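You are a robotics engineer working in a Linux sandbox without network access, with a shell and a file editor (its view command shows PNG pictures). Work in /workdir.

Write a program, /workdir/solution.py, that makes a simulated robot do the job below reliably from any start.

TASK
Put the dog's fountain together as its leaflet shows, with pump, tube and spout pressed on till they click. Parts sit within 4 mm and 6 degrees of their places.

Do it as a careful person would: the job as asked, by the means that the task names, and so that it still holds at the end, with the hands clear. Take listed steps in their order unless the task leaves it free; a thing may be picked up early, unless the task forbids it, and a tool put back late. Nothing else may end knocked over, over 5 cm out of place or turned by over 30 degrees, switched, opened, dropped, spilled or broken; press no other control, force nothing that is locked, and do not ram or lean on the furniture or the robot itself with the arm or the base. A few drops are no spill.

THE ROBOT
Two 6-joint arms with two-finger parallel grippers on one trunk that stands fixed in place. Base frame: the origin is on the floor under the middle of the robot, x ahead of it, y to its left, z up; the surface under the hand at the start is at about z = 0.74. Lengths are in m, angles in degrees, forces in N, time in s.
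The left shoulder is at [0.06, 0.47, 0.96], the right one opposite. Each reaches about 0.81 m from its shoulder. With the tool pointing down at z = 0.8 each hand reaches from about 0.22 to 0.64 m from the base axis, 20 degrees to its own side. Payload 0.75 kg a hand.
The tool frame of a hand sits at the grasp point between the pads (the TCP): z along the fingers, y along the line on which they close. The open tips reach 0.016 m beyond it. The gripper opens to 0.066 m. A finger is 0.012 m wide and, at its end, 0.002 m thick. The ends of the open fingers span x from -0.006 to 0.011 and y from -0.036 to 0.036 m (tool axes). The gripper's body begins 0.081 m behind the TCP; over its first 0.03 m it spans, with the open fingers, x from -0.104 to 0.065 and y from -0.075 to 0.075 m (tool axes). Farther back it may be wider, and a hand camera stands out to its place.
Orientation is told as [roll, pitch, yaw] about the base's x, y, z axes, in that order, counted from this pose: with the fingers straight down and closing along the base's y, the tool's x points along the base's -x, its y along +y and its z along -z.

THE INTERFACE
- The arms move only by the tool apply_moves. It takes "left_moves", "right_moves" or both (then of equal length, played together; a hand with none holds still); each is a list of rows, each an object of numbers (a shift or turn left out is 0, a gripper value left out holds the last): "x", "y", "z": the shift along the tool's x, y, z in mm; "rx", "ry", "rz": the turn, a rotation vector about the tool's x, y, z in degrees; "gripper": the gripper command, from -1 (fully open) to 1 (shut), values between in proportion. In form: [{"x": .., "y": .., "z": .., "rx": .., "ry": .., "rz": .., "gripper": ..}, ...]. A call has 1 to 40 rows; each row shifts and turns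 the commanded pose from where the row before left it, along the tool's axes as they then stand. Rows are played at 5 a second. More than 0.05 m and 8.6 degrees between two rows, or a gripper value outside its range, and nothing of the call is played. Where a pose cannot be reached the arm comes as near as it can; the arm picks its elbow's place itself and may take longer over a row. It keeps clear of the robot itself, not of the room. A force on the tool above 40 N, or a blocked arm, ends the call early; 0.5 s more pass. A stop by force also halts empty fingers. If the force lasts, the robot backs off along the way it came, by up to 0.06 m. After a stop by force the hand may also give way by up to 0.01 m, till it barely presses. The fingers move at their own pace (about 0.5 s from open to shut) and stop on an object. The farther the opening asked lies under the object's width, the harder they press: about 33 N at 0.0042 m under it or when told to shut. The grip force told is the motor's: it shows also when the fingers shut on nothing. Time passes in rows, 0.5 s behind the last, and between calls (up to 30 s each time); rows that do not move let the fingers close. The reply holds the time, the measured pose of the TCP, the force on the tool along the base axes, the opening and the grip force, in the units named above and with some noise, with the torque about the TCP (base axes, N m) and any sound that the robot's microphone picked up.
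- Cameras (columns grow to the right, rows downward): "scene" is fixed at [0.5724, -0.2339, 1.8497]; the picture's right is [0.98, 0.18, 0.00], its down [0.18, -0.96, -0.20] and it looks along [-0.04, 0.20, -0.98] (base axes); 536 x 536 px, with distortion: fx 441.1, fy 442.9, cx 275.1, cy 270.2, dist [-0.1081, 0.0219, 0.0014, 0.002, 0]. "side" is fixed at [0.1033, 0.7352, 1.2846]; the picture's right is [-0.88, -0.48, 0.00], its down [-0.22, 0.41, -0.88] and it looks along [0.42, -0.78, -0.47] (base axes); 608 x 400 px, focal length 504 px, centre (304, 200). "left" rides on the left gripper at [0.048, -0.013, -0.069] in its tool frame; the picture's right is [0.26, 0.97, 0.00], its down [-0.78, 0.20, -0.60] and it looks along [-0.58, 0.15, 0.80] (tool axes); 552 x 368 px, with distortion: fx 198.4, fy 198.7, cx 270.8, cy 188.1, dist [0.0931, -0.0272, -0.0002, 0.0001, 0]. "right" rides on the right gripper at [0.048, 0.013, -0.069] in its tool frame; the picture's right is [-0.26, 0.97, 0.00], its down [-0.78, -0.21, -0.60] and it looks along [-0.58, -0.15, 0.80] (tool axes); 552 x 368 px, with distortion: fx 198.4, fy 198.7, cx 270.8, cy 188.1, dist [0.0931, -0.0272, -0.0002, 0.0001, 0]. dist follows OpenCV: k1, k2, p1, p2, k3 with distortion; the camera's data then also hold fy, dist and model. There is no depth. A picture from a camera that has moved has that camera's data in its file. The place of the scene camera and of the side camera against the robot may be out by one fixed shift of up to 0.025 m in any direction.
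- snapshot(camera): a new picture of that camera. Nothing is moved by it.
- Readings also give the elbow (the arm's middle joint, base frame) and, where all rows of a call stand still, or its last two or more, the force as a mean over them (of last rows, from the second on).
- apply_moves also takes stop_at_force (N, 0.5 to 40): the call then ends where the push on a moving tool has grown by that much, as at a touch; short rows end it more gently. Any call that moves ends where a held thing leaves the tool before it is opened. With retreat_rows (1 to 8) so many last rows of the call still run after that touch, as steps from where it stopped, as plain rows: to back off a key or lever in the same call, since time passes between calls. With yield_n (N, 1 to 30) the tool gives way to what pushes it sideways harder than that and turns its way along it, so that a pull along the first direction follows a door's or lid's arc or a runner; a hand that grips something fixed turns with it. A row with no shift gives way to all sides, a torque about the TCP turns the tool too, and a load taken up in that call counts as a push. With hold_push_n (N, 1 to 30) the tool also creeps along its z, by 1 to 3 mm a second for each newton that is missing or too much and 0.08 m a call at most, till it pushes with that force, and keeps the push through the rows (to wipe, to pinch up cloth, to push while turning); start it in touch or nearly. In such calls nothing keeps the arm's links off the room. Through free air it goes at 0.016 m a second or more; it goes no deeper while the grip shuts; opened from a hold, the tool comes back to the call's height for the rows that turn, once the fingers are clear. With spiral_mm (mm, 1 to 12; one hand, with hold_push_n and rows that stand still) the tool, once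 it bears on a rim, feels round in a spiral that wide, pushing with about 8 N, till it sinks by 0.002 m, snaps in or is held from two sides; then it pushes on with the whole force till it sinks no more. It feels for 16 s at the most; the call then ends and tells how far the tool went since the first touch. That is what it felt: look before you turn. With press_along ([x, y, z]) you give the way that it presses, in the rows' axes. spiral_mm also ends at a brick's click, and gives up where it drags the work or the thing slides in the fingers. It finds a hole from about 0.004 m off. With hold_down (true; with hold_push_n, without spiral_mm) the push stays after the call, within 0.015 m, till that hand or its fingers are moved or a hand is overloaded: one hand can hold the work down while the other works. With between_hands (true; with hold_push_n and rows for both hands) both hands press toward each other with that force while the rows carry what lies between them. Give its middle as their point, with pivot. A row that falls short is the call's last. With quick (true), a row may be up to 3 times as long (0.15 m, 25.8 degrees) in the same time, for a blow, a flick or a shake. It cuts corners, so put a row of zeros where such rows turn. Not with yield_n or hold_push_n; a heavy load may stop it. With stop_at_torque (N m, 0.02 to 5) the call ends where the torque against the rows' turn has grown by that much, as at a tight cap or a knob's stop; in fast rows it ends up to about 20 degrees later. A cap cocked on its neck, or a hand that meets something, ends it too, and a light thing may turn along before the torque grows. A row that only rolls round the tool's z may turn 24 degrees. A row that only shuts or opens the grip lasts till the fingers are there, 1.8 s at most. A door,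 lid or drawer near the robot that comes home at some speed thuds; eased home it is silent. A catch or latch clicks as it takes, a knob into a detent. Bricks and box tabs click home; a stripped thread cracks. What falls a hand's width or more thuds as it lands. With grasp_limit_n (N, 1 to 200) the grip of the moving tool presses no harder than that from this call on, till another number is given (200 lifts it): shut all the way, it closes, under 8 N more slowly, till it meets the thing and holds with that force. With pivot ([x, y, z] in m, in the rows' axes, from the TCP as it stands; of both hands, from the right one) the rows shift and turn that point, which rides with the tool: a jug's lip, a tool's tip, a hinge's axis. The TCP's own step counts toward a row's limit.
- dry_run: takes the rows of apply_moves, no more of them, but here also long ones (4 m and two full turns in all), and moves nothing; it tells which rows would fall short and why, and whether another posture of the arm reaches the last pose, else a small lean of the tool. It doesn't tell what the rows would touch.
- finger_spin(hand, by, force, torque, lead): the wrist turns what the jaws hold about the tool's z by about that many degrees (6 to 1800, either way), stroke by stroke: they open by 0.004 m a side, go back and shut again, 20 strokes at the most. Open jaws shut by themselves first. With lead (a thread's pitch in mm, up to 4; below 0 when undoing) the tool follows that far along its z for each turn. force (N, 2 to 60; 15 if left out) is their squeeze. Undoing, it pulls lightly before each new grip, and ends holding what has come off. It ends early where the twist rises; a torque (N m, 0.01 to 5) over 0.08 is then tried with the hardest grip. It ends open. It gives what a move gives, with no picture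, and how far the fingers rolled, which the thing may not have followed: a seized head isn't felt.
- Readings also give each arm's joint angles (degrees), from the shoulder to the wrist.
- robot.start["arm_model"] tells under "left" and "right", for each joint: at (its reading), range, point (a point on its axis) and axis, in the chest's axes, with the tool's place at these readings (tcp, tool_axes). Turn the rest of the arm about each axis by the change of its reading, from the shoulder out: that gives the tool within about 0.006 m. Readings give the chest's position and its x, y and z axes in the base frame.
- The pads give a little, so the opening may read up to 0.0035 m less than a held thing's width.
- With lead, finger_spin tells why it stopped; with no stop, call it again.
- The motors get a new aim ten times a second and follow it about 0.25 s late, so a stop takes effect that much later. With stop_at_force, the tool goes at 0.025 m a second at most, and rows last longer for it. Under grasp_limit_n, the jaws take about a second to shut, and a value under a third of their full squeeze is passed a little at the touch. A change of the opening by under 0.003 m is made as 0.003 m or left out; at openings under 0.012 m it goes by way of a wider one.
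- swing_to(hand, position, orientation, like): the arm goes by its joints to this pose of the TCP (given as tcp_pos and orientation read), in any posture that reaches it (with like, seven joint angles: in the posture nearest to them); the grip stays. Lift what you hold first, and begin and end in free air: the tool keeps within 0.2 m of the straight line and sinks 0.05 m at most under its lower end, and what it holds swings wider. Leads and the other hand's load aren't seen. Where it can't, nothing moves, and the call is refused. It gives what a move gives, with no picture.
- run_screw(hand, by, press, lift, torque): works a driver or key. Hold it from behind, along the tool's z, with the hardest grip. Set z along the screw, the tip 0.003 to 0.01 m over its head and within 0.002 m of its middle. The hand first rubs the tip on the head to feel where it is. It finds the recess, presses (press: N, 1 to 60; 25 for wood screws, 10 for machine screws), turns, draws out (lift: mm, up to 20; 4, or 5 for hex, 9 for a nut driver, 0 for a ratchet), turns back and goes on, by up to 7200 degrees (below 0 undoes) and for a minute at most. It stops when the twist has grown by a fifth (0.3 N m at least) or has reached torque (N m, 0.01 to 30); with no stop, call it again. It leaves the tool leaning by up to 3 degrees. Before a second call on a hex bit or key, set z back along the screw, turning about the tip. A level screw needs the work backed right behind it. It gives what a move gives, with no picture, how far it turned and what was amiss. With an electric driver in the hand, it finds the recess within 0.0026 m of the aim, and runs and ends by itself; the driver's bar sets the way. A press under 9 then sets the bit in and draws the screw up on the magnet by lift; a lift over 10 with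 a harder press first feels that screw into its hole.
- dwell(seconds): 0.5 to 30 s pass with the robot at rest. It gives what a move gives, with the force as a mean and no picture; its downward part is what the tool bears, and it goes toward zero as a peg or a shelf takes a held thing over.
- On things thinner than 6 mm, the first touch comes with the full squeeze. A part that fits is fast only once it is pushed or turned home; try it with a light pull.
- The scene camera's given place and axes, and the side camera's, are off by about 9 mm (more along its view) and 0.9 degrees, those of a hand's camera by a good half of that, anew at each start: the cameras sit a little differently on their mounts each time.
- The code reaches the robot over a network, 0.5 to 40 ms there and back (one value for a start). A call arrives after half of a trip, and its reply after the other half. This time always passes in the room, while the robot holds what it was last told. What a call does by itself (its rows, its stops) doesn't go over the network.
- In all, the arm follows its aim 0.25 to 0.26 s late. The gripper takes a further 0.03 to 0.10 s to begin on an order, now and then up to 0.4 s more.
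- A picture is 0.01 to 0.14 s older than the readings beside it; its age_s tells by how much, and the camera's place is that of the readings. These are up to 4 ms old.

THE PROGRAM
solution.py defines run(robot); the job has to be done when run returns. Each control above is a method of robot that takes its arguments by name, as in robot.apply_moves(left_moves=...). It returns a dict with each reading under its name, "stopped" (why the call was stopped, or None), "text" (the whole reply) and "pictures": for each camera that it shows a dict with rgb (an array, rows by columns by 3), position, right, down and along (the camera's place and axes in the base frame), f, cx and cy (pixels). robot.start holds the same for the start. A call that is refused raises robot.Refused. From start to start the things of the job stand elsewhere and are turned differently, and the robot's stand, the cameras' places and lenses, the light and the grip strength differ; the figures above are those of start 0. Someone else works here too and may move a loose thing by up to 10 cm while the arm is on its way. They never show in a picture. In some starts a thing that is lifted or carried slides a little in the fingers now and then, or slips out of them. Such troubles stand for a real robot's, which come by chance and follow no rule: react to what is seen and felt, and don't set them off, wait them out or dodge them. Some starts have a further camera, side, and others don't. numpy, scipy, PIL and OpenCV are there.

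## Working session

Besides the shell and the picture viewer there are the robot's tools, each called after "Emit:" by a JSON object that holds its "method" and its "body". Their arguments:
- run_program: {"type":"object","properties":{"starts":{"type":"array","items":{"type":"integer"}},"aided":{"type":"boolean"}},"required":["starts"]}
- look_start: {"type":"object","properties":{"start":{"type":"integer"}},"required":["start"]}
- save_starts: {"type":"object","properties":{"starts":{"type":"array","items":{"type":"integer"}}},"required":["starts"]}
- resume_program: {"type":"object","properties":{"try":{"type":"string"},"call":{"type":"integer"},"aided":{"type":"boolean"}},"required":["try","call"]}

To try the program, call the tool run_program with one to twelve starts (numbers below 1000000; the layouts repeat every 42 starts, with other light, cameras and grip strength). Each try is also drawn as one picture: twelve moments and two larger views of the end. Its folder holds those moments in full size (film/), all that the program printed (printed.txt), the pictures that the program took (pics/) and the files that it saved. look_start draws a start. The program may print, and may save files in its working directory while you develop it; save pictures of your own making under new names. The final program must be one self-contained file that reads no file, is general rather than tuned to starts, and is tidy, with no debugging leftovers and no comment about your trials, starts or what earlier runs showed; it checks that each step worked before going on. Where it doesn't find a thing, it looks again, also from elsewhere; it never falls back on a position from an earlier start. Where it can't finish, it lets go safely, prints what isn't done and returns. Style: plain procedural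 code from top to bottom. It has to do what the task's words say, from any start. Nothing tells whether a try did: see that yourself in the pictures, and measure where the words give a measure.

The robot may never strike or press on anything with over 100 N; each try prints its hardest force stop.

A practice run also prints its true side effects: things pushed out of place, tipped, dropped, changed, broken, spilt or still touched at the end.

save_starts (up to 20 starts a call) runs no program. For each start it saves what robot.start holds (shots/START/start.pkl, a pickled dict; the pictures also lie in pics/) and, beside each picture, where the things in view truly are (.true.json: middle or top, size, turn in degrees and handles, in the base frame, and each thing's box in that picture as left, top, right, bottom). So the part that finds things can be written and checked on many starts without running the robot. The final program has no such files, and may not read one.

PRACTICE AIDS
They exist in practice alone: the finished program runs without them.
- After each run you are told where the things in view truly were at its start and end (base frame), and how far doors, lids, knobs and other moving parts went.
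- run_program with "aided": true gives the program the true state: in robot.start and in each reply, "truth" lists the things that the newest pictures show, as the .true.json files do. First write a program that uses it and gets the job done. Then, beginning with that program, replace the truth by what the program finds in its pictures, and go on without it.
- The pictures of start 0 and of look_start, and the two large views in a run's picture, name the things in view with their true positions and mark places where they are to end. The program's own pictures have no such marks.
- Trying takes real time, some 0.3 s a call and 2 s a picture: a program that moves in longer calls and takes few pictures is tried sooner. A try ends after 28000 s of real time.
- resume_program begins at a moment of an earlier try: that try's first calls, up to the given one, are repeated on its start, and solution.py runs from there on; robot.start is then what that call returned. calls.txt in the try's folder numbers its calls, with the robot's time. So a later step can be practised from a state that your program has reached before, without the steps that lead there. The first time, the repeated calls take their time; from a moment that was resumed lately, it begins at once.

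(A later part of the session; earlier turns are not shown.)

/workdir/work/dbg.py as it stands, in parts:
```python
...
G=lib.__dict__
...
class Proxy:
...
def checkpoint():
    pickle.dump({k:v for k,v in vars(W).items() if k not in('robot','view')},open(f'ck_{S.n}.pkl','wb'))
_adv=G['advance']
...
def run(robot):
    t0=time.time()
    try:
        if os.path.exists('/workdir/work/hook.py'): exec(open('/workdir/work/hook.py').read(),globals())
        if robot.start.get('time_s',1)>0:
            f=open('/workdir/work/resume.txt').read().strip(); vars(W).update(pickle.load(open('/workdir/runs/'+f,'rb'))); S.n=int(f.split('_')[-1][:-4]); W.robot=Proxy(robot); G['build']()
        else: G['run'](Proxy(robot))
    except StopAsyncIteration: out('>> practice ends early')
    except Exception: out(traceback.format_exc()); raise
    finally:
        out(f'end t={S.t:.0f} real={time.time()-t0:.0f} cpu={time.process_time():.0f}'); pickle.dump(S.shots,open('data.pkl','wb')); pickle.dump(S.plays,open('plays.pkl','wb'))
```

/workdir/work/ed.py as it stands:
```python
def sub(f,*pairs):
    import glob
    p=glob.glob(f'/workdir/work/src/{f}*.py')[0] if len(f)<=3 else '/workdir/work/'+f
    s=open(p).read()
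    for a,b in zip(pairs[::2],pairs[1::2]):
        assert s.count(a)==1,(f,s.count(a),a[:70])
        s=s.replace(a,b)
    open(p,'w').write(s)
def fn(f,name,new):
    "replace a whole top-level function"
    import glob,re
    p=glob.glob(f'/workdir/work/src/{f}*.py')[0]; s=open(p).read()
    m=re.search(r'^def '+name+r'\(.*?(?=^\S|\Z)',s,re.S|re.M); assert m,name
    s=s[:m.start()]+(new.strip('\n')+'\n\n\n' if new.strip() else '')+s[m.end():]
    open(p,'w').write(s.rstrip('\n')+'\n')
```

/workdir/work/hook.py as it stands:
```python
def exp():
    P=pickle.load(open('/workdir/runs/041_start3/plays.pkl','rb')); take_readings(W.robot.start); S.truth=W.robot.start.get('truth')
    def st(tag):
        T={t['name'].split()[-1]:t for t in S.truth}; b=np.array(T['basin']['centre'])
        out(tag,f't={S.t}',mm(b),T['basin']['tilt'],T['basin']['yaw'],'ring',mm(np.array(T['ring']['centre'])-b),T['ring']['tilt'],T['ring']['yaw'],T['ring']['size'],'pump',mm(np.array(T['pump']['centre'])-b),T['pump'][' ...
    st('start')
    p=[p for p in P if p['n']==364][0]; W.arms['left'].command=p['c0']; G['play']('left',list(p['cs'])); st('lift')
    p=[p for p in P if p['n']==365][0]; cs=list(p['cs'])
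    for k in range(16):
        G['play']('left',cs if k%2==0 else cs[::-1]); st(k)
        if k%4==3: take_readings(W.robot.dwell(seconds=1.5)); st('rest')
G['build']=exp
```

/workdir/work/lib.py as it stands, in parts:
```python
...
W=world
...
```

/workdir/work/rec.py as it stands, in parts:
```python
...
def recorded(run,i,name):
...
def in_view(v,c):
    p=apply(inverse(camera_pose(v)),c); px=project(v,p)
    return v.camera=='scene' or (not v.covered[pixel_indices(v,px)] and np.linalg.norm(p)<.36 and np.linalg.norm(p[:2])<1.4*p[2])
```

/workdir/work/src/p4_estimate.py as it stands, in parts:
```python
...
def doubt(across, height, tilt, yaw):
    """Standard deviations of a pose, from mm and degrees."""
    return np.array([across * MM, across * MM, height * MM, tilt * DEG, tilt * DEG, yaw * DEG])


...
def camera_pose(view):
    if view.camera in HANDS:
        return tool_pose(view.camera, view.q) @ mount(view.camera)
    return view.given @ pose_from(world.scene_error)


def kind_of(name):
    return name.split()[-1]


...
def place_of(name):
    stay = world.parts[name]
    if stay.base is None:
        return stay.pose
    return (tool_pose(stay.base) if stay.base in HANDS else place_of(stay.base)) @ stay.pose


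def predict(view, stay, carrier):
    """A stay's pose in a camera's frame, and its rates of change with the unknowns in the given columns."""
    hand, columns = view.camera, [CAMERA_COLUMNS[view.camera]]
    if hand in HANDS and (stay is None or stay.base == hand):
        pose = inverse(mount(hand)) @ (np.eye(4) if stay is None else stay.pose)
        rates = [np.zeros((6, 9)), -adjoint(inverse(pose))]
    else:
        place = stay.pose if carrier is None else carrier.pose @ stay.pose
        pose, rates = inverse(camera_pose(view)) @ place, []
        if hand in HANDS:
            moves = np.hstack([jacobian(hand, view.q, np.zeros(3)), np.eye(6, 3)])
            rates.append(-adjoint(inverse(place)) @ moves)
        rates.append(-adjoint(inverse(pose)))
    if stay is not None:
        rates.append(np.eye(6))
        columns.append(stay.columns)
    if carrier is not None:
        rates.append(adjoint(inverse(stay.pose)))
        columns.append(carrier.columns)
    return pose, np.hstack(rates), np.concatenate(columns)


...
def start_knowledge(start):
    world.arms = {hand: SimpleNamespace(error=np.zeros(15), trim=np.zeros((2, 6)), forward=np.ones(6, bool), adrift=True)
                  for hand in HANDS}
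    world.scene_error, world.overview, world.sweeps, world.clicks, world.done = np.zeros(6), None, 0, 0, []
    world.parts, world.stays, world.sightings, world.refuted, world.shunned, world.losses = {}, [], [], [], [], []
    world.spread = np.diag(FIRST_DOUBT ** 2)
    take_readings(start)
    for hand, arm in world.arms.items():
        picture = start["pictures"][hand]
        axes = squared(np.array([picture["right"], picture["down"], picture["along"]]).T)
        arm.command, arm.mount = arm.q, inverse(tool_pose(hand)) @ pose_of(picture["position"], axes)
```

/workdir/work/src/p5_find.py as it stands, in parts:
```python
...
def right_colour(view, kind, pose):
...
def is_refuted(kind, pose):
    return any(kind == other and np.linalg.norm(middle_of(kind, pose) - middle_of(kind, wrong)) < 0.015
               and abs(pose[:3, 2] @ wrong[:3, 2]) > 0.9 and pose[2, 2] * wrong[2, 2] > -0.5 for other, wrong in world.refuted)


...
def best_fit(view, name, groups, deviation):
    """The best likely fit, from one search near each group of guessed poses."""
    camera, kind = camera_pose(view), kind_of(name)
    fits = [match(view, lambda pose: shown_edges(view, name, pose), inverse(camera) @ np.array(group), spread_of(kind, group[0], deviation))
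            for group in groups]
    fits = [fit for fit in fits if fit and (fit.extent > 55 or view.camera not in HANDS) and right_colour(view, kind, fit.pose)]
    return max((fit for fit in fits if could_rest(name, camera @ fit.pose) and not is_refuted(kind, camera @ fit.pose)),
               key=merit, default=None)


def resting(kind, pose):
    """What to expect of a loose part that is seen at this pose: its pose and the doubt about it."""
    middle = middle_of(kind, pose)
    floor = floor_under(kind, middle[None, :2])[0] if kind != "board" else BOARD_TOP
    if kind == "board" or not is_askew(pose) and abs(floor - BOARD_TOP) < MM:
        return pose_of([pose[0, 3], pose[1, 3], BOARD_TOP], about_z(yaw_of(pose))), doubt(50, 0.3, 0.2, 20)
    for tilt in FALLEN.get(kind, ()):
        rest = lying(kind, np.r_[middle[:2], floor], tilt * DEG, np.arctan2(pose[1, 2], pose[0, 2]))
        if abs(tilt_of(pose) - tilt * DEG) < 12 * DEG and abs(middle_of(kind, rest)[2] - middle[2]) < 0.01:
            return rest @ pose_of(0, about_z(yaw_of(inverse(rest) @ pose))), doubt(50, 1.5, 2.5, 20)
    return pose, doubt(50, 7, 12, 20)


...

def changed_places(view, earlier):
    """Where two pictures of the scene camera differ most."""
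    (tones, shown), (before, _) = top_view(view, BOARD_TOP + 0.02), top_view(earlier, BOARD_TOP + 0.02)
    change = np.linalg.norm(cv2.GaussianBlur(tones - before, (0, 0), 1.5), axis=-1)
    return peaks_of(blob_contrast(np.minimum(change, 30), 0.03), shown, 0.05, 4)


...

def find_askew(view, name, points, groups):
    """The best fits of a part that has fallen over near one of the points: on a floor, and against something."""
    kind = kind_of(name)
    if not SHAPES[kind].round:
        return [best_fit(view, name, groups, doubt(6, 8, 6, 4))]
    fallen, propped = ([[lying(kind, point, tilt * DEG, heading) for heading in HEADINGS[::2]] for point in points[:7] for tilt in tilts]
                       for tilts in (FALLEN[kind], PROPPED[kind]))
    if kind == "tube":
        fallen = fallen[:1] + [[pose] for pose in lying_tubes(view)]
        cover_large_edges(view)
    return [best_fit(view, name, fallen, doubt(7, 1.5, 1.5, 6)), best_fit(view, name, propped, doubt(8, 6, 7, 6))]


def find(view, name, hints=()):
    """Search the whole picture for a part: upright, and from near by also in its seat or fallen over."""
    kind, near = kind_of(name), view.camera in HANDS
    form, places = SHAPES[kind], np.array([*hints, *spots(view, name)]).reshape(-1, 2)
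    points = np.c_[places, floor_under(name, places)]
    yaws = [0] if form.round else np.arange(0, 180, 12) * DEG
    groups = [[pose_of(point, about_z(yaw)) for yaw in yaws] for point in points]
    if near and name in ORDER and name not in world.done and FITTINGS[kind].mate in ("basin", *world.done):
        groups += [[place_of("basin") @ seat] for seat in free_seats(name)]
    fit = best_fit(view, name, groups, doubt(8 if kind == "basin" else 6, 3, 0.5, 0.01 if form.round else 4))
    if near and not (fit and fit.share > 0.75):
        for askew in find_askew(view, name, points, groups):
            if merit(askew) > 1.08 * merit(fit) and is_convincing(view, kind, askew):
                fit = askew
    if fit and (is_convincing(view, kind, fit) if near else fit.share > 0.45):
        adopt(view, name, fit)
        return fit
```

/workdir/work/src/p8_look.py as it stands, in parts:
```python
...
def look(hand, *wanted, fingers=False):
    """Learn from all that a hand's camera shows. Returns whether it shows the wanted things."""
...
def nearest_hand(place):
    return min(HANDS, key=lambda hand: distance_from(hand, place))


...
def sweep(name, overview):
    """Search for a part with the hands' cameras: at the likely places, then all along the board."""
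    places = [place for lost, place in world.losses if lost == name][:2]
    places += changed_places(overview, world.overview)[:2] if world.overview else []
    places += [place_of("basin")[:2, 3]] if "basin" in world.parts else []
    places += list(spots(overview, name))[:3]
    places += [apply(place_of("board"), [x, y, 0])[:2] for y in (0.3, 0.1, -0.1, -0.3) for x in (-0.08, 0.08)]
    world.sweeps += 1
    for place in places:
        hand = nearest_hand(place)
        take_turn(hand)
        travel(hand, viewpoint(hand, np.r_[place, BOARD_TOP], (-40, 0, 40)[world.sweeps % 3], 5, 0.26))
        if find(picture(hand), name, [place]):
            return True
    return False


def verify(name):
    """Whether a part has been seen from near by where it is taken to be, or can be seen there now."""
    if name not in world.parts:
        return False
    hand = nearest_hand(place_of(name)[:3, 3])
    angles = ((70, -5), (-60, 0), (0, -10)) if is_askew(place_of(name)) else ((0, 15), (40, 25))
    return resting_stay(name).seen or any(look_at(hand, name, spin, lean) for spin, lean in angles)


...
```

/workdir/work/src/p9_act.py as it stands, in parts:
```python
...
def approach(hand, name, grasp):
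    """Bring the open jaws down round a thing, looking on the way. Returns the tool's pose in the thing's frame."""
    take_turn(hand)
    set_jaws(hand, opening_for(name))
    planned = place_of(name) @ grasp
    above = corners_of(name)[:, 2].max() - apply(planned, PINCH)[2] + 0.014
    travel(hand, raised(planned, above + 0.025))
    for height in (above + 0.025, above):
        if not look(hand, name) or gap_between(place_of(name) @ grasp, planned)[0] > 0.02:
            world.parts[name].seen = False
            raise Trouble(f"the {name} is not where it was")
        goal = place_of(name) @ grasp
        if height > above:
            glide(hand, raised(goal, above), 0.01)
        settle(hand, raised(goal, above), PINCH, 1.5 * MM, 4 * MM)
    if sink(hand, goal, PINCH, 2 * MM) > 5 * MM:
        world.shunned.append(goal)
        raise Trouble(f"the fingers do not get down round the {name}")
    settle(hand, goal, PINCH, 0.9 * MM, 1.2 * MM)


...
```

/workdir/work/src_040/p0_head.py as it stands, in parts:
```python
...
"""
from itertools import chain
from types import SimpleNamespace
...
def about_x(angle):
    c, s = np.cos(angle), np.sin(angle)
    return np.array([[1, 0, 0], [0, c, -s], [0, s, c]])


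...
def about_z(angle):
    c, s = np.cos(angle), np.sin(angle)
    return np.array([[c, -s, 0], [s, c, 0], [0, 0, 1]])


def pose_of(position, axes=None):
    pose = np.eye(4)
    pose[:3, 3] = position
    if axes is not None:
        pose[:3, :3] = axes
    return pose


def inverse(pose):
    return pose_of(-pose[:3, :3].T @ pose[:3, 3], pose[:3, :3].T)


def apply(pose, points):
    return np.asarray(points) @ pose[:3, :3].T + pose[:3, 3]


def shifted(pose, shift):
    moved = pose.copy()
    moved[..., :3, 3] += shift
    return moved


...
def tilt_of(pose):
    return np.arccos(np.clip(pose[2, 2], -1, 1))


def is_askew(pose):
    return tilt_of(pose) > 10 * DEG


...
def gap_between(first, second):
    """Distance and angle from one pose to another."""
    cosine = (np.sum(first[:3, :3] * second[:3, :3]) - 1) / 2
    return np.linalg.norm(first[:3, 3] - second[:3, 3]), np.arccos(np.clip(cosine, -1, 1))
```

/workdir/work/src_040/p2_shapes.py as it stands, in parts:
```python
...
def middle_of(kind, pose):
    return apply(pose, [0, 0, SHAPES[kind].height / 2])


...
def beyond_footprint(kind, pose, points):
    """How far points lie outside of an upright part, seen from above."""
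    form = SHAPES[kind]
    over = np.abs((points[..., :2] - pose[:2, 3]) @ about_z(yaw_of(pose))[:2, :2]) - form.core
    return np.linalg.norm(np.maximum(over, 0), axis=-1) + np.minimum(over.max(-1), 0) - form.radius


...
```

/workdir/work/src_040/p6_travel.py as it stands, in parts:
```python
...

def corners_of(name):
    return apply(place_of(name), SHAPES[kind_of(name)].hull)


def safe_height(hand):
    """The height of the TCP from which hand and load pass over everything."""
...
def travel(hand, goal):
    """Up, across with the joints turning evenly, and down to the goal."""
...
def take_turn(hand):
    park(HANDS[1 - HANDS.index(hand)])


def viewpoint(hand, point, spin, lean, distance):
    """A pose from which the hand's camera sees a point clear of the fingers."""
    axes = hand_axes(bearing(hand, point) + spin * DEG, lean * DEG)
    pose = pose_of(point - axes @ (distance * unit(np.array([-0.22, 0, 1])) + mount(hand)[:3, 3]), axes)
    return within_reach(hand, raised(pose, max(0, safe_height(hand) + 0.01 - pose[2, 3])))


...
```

View /workdir/work/a.png

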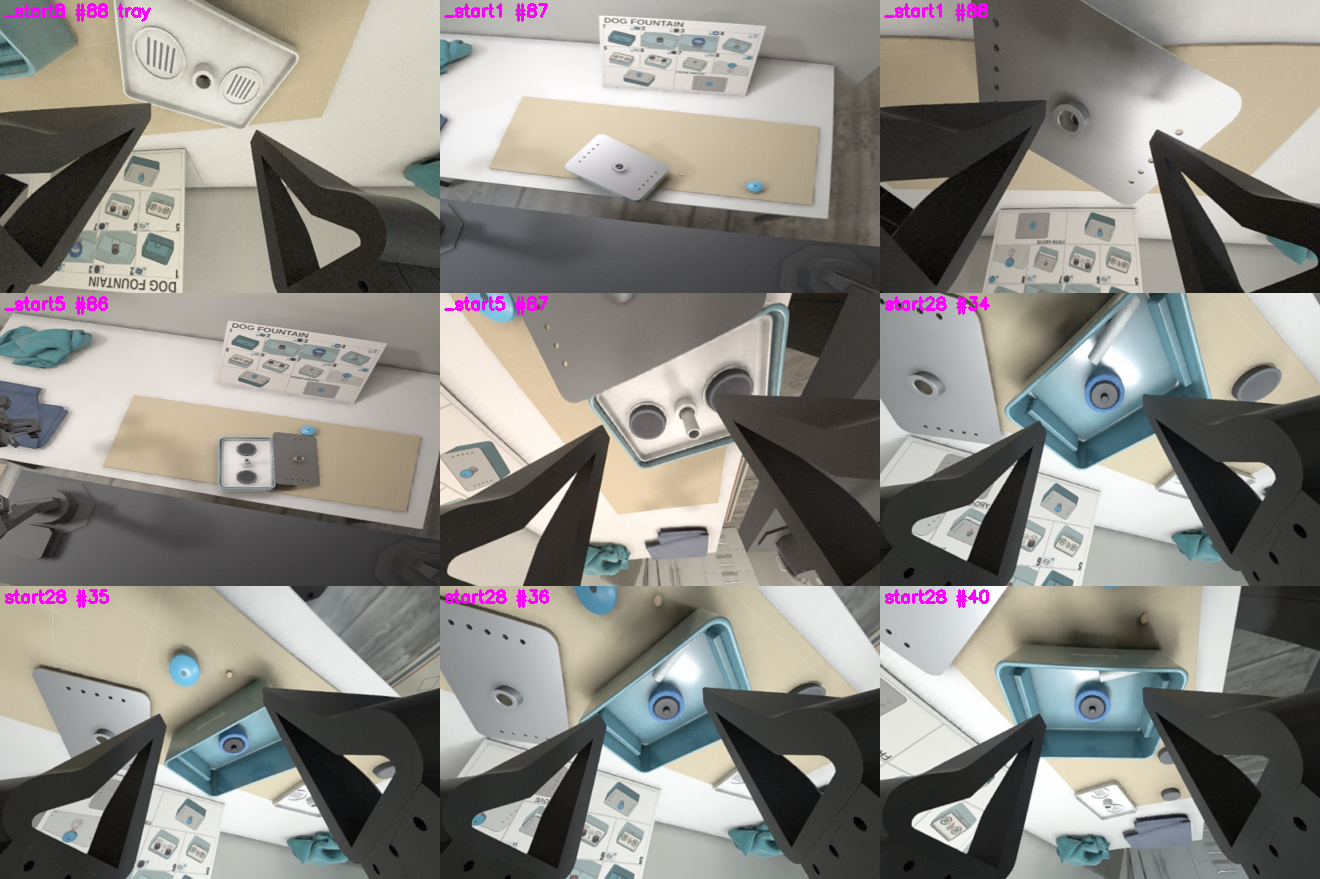

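```bash
cd /workdir/work && rm hook.py && export OMP_NUM_THREADS=1 OPENBLAS_NUM_THREADS=1 && python3 - <<'E'
from ed import *
sub('p5','''    return any(kind == other and np.linalg.norm(middle_of(kind, pose) - middle_of(kind, wrong)) < 0.015
               and abs(pose[:3, 2] @ wrong[:3, 2]) > 0.9 and pose[2, 2] * wrong[2, 2] > -0.5 for other, wrong in world.refuted)''',
'''    alike = np.cos((25 if SHAPES[kind].round else 2.5) * DEG)
    return any(kind == other and np.linalg.norm(middle_of(kind, pose) - middle_of(kind, wrong)) < 0.015
               and abs(pose[:3, 2] @ wrong[:3, 2]) > alike and pose[2, 2] * wrong[2, 2] > -0.5 for other, wrong in world.refuted)''',
'''    if kind == "board" or not is_askew(pose) and abs(floor - BOARD_TOP) < MM:''',
'''    if kind in ("board", "basin") or tilt_of(pose) < (10 if SHAPES[kind].round else 3) * DEG and abs(floor - BOARD_TOP) < MM:''',
'''    fits = [fit for fit in fits if fit and (fit.extent > 55 or view.camera not in HANDS) and right_colour(view, kind, fit.pose)]''',
'''    least = 0 if view.camera not in HANDS else 55 if SHAPES[kind].round else 200
    fits = [fit for fit in fits if fit and fit.extent > least and right_colour(view, kind, fit.pose)]''',
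'''def changed_places(view, earlier):''','''def lowered(kind, pose, ray, props):
    """The pose of a large part, moved along a ray till it bears on the board or on any of these points."""
    for _ in range(3):
        local = apply(inverse(pose), props)
        lift = local[beyond_footprint(kind, np.eye(4), local) < 0, 2].max(initial=BOARD_TOP - apply(pose, SHAPES[kind].hull)[:, 2].min())
        pose = shifted(pose, ray * lift / ray[2])
    return pose


def leaning_poses(view, name, point):
    """How a large part may lean on other things, with its collar in line with a point; also if the tube is in the collar."""
    ray = camera_pose(view)[:3, 3] - point
    for passed in ("board", "tube")[:1 + (beyond_footprint("basin", place_of("basin"), point) < -0.04)]:
        props = np.concatenate([corners_of(other) for other in world.parts if other not in (name, "board", passed)])
        for side in np.arange(0, 360, 90) * DEG:
            turns = [[about_z(yaw + side) @ about_x(tilt * DEG) @ about_z(-side) for tilt in range(0, 55, 5)] for yaw in HEADINGS[:18]]
            yield [min((lowered(name, pose_of(point, axes) @ pose_of([0, 0, -0.02]), ray, props) for axes in tilts),
                       key=lambda pose: pose[2, 3] - 0.012 * tilt_of(pose)) for tilts in turns]


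def changed_places(view, earlier):''',
'''def find_askew(view, name, points, groups):''','''def find_askew(view, name, points):''',
'''        return [best_fit(view, name, groups, doubt(6, 8, 6, 4))]''','''        groups = [group for point in points[:5] for group in leaning_poses(view, name, point + [0, 0, 0.02])]
        return [best_fit(view, name, groups, doubt(5, 4, 4, 4))]''',
'''    if near and not (fit and fit.share > 0.75):
        for askew in find_askew(view, name, points, groups):''','''    if near and name not in ("basin", *world.done) and not (fit and fit.share > 0.75):
        for askew in find_askew(view, name, points):''')
sub('p6','''def corners_of(name):
    return apply(place_of(name), SHAPES[kind_of(name)].hull)


''','')
sub('p4','''def predict(view, stay, carrier):''','''def corners_of(name):
    return apply(place_of(name), SHAPES[kind_of(name)].hull)


def predict(view, stay, carrier):''')
sub('p8','''    places += [place_of("basin")[:2, 3]] if "basin" in world.parts else []''','''    places += [place_of("basin")[:2, 3]] * 3 if "basin" in world.parts else []''',
'''    world.sweeps += 1
    for place in places:
        hand = nearest_hand(place)
        take_turn(hand)
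        travel(hand, viewpoint(hand, np.r_[place, BOARD_TOP], (-40, 0, 40)[world.sweeps % 3], 5, 0.26))''',
'''    for place in places:
        hand = nearest_hand(place)
        take_turn(hand)
        travel(hand, viewpoint(hand, np.r_[place, BOARD_TOP], next(world.spins), -3, 0.26 if SHAPES[kind_of(name)].round else 0.33))''',
'''((70, -5), (-60, 0), (0, -10)) if is_askew''','''((70, -5), (-60, 0), (130, -5), (-130, -5), (0, -10)) if is_askew''',
'''    """Search for a part with the hands' cameras: at the likely places, then all along the board."""''',
'''    """Search for a part with the hands' cameras, from ever other sides: at the likely places, then all along the board."""''')
sub('p4','''    world.scene_error, world.overview, world.sweeps, world.clicks, world.done = np.zeros(6), None, 0, 0, []''',
'''    world.scene_error, world.overview, world.clicks, world.done = np.zeros(6), None, 0, []
    world.spins = cycle((0, 110, -110, 55, -55))''')
sub('p0','import chain','import chain, cycle')
sub('p9','''        if not look(hand, name) or gap_between(place_of(name) @ grasp, planned)[0] > 0.02:''',
'''        # From here, a part that has fallen over may well be hidden.
        if not (look(hand, name) or is_askew(place_of(name))) or gap_between(place_of(name) @ grasp, planned)[0] > 0.02:''')
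sub('dbg.py',"not in('robot','view')","not in('robot','view','spins')","W.robot=Proxy(robot); G['build']()","W.robot=Proxy(robot); W.spins=cycle((0,110,-110,55,-55)); G['build']()")
E
cat > tf3.py <<'E'
from rec import *
run,name=sys.argv[1:3]; ims=[];lab=[]
for i in eval(sys.argv[3]):
    v,T=recorded(run,i,name); t0=time.time()
    if v.camera=='scene' or not T: continue
    c=np.array(T[0]['centre']); f=find(v,name)
    print(run,i,'in view' if in_view(v,c) else 'out',f'{time.time()-t0:.0f}s',f and f"{f.share:.2f}/{f.extent:.0f} e{(middle_of(name,place_of(name))-c)*1000} t{tilt_of(place_of(name))/DEG:.0f}/{T[0]['tilt']}",flush=True)
E
(timeout 570 python3 tf3.py 041_start5 plate "range(87,100)" > o1.txt 2>&1 &); (timeout 280 python3 tf3.py 041_start1 plate "range(88,94)"; timeout 280 python3 tf3.py 041_start8 tray "range(88,93)") > o2.txt 2>&1; cat o1.txt o2.txt
```

```text
041_start5 87 out 48s None
041_start5 88 in view 54s None
041_start5 89 out 43s None
041_start5 90 in view 60s None
041_start1 88 in view 49s 0.79/588 e[-3.9 -0.3 -0.3] t19/19
041_start1 89 out 22s None
041_start1 90 in view 30s None
041_start1 91 in view 43s 0.79/564 e[-4.8 -0.1 -0.7] t19/19
041_start1 92 out 48s None
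041_start1 93 out 36s None
041_start8 88 in view 6s 0.92/1100 e[ 0.6 12.  -1.1] t4/5
041_start8 89 in view 6s 0.89/952 e[ 2.6 11.5 -1.5] t4/5
041_start8 90 in view 6s 0.92/1048 e[ 2.5 12.8 -1.1] t4/5
041_start8 91 in view 6s 0.92/1024 e[ 2.2 11.7 -1.2] t4/5
041_start8 92 in view 6s 0.92/968 e[ 1.7 12.2 -1.1] t4/5
```

```bash
cd /workdir; ls; ls work; wc -l work/src/*.py; cat solution.py; ls runs | tail -20
```

```text
pics
runs
shots
solution.py
start0
work
__pycache__
a.png
b.png
basin.pkl
brief.py
cal_007_start10.pkl
cal_007_start11.pkl
calfit.py
cases.py
d23.py
dbg.py
dev.py
drops.txt
e.py
ed.py
exp.py
fit.py
full_exp.py
geo.py
held.py
hook_drop.py
hook_ring.py
hook_ring2.py
ims0.pkl
ims1.pkl
lib.py
list.txt
m0.png
m12.png
m18.png
m24.png
m6.png
mont.py
o1.txt
o2.txt
plate.pkl
plot.py
poses1.pkl
rec.py
relerr.py
rep.py
resume.txt
rows.pkl
scat.py
sheet.py
show.py
src
src_030
src_032
src_038
src_040
stats.py
t.py
tbar.py
tbar2.py
tboot.py
tf2.py
tf3.py
tfall.py
tfind.py
tlost.py
tnoise.py
tnudge.py
tplan.py
tpress.py
tray.pkl
twedge.py
   127 work/src/p0_head.py
   258 work/src/p1_arm.py
   173 work/src/p2_shapes.py
   148 work/src/p3_vision.py
   183 work/src/p4_estimate.py
   257 work/src/p5_find.py
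    58 work/src/p6_travel.py
   291 work/src/p7_plan.py
   190 work/src/p8_look.py
   332 work/src/p9_act.py
  2017 total
import sys; sys.path.insert(0,'/workdir/work')
from dbg import run
039_start28
039_start29
039_start8
040_start0
040_start17
040_start2
040_start25
040_start27
040_start28
040_start29
040_start8
041_start1
041_start2
041_start28
041_start3
041_start5
041_start8
042_start3
043_start3
044_start3
```

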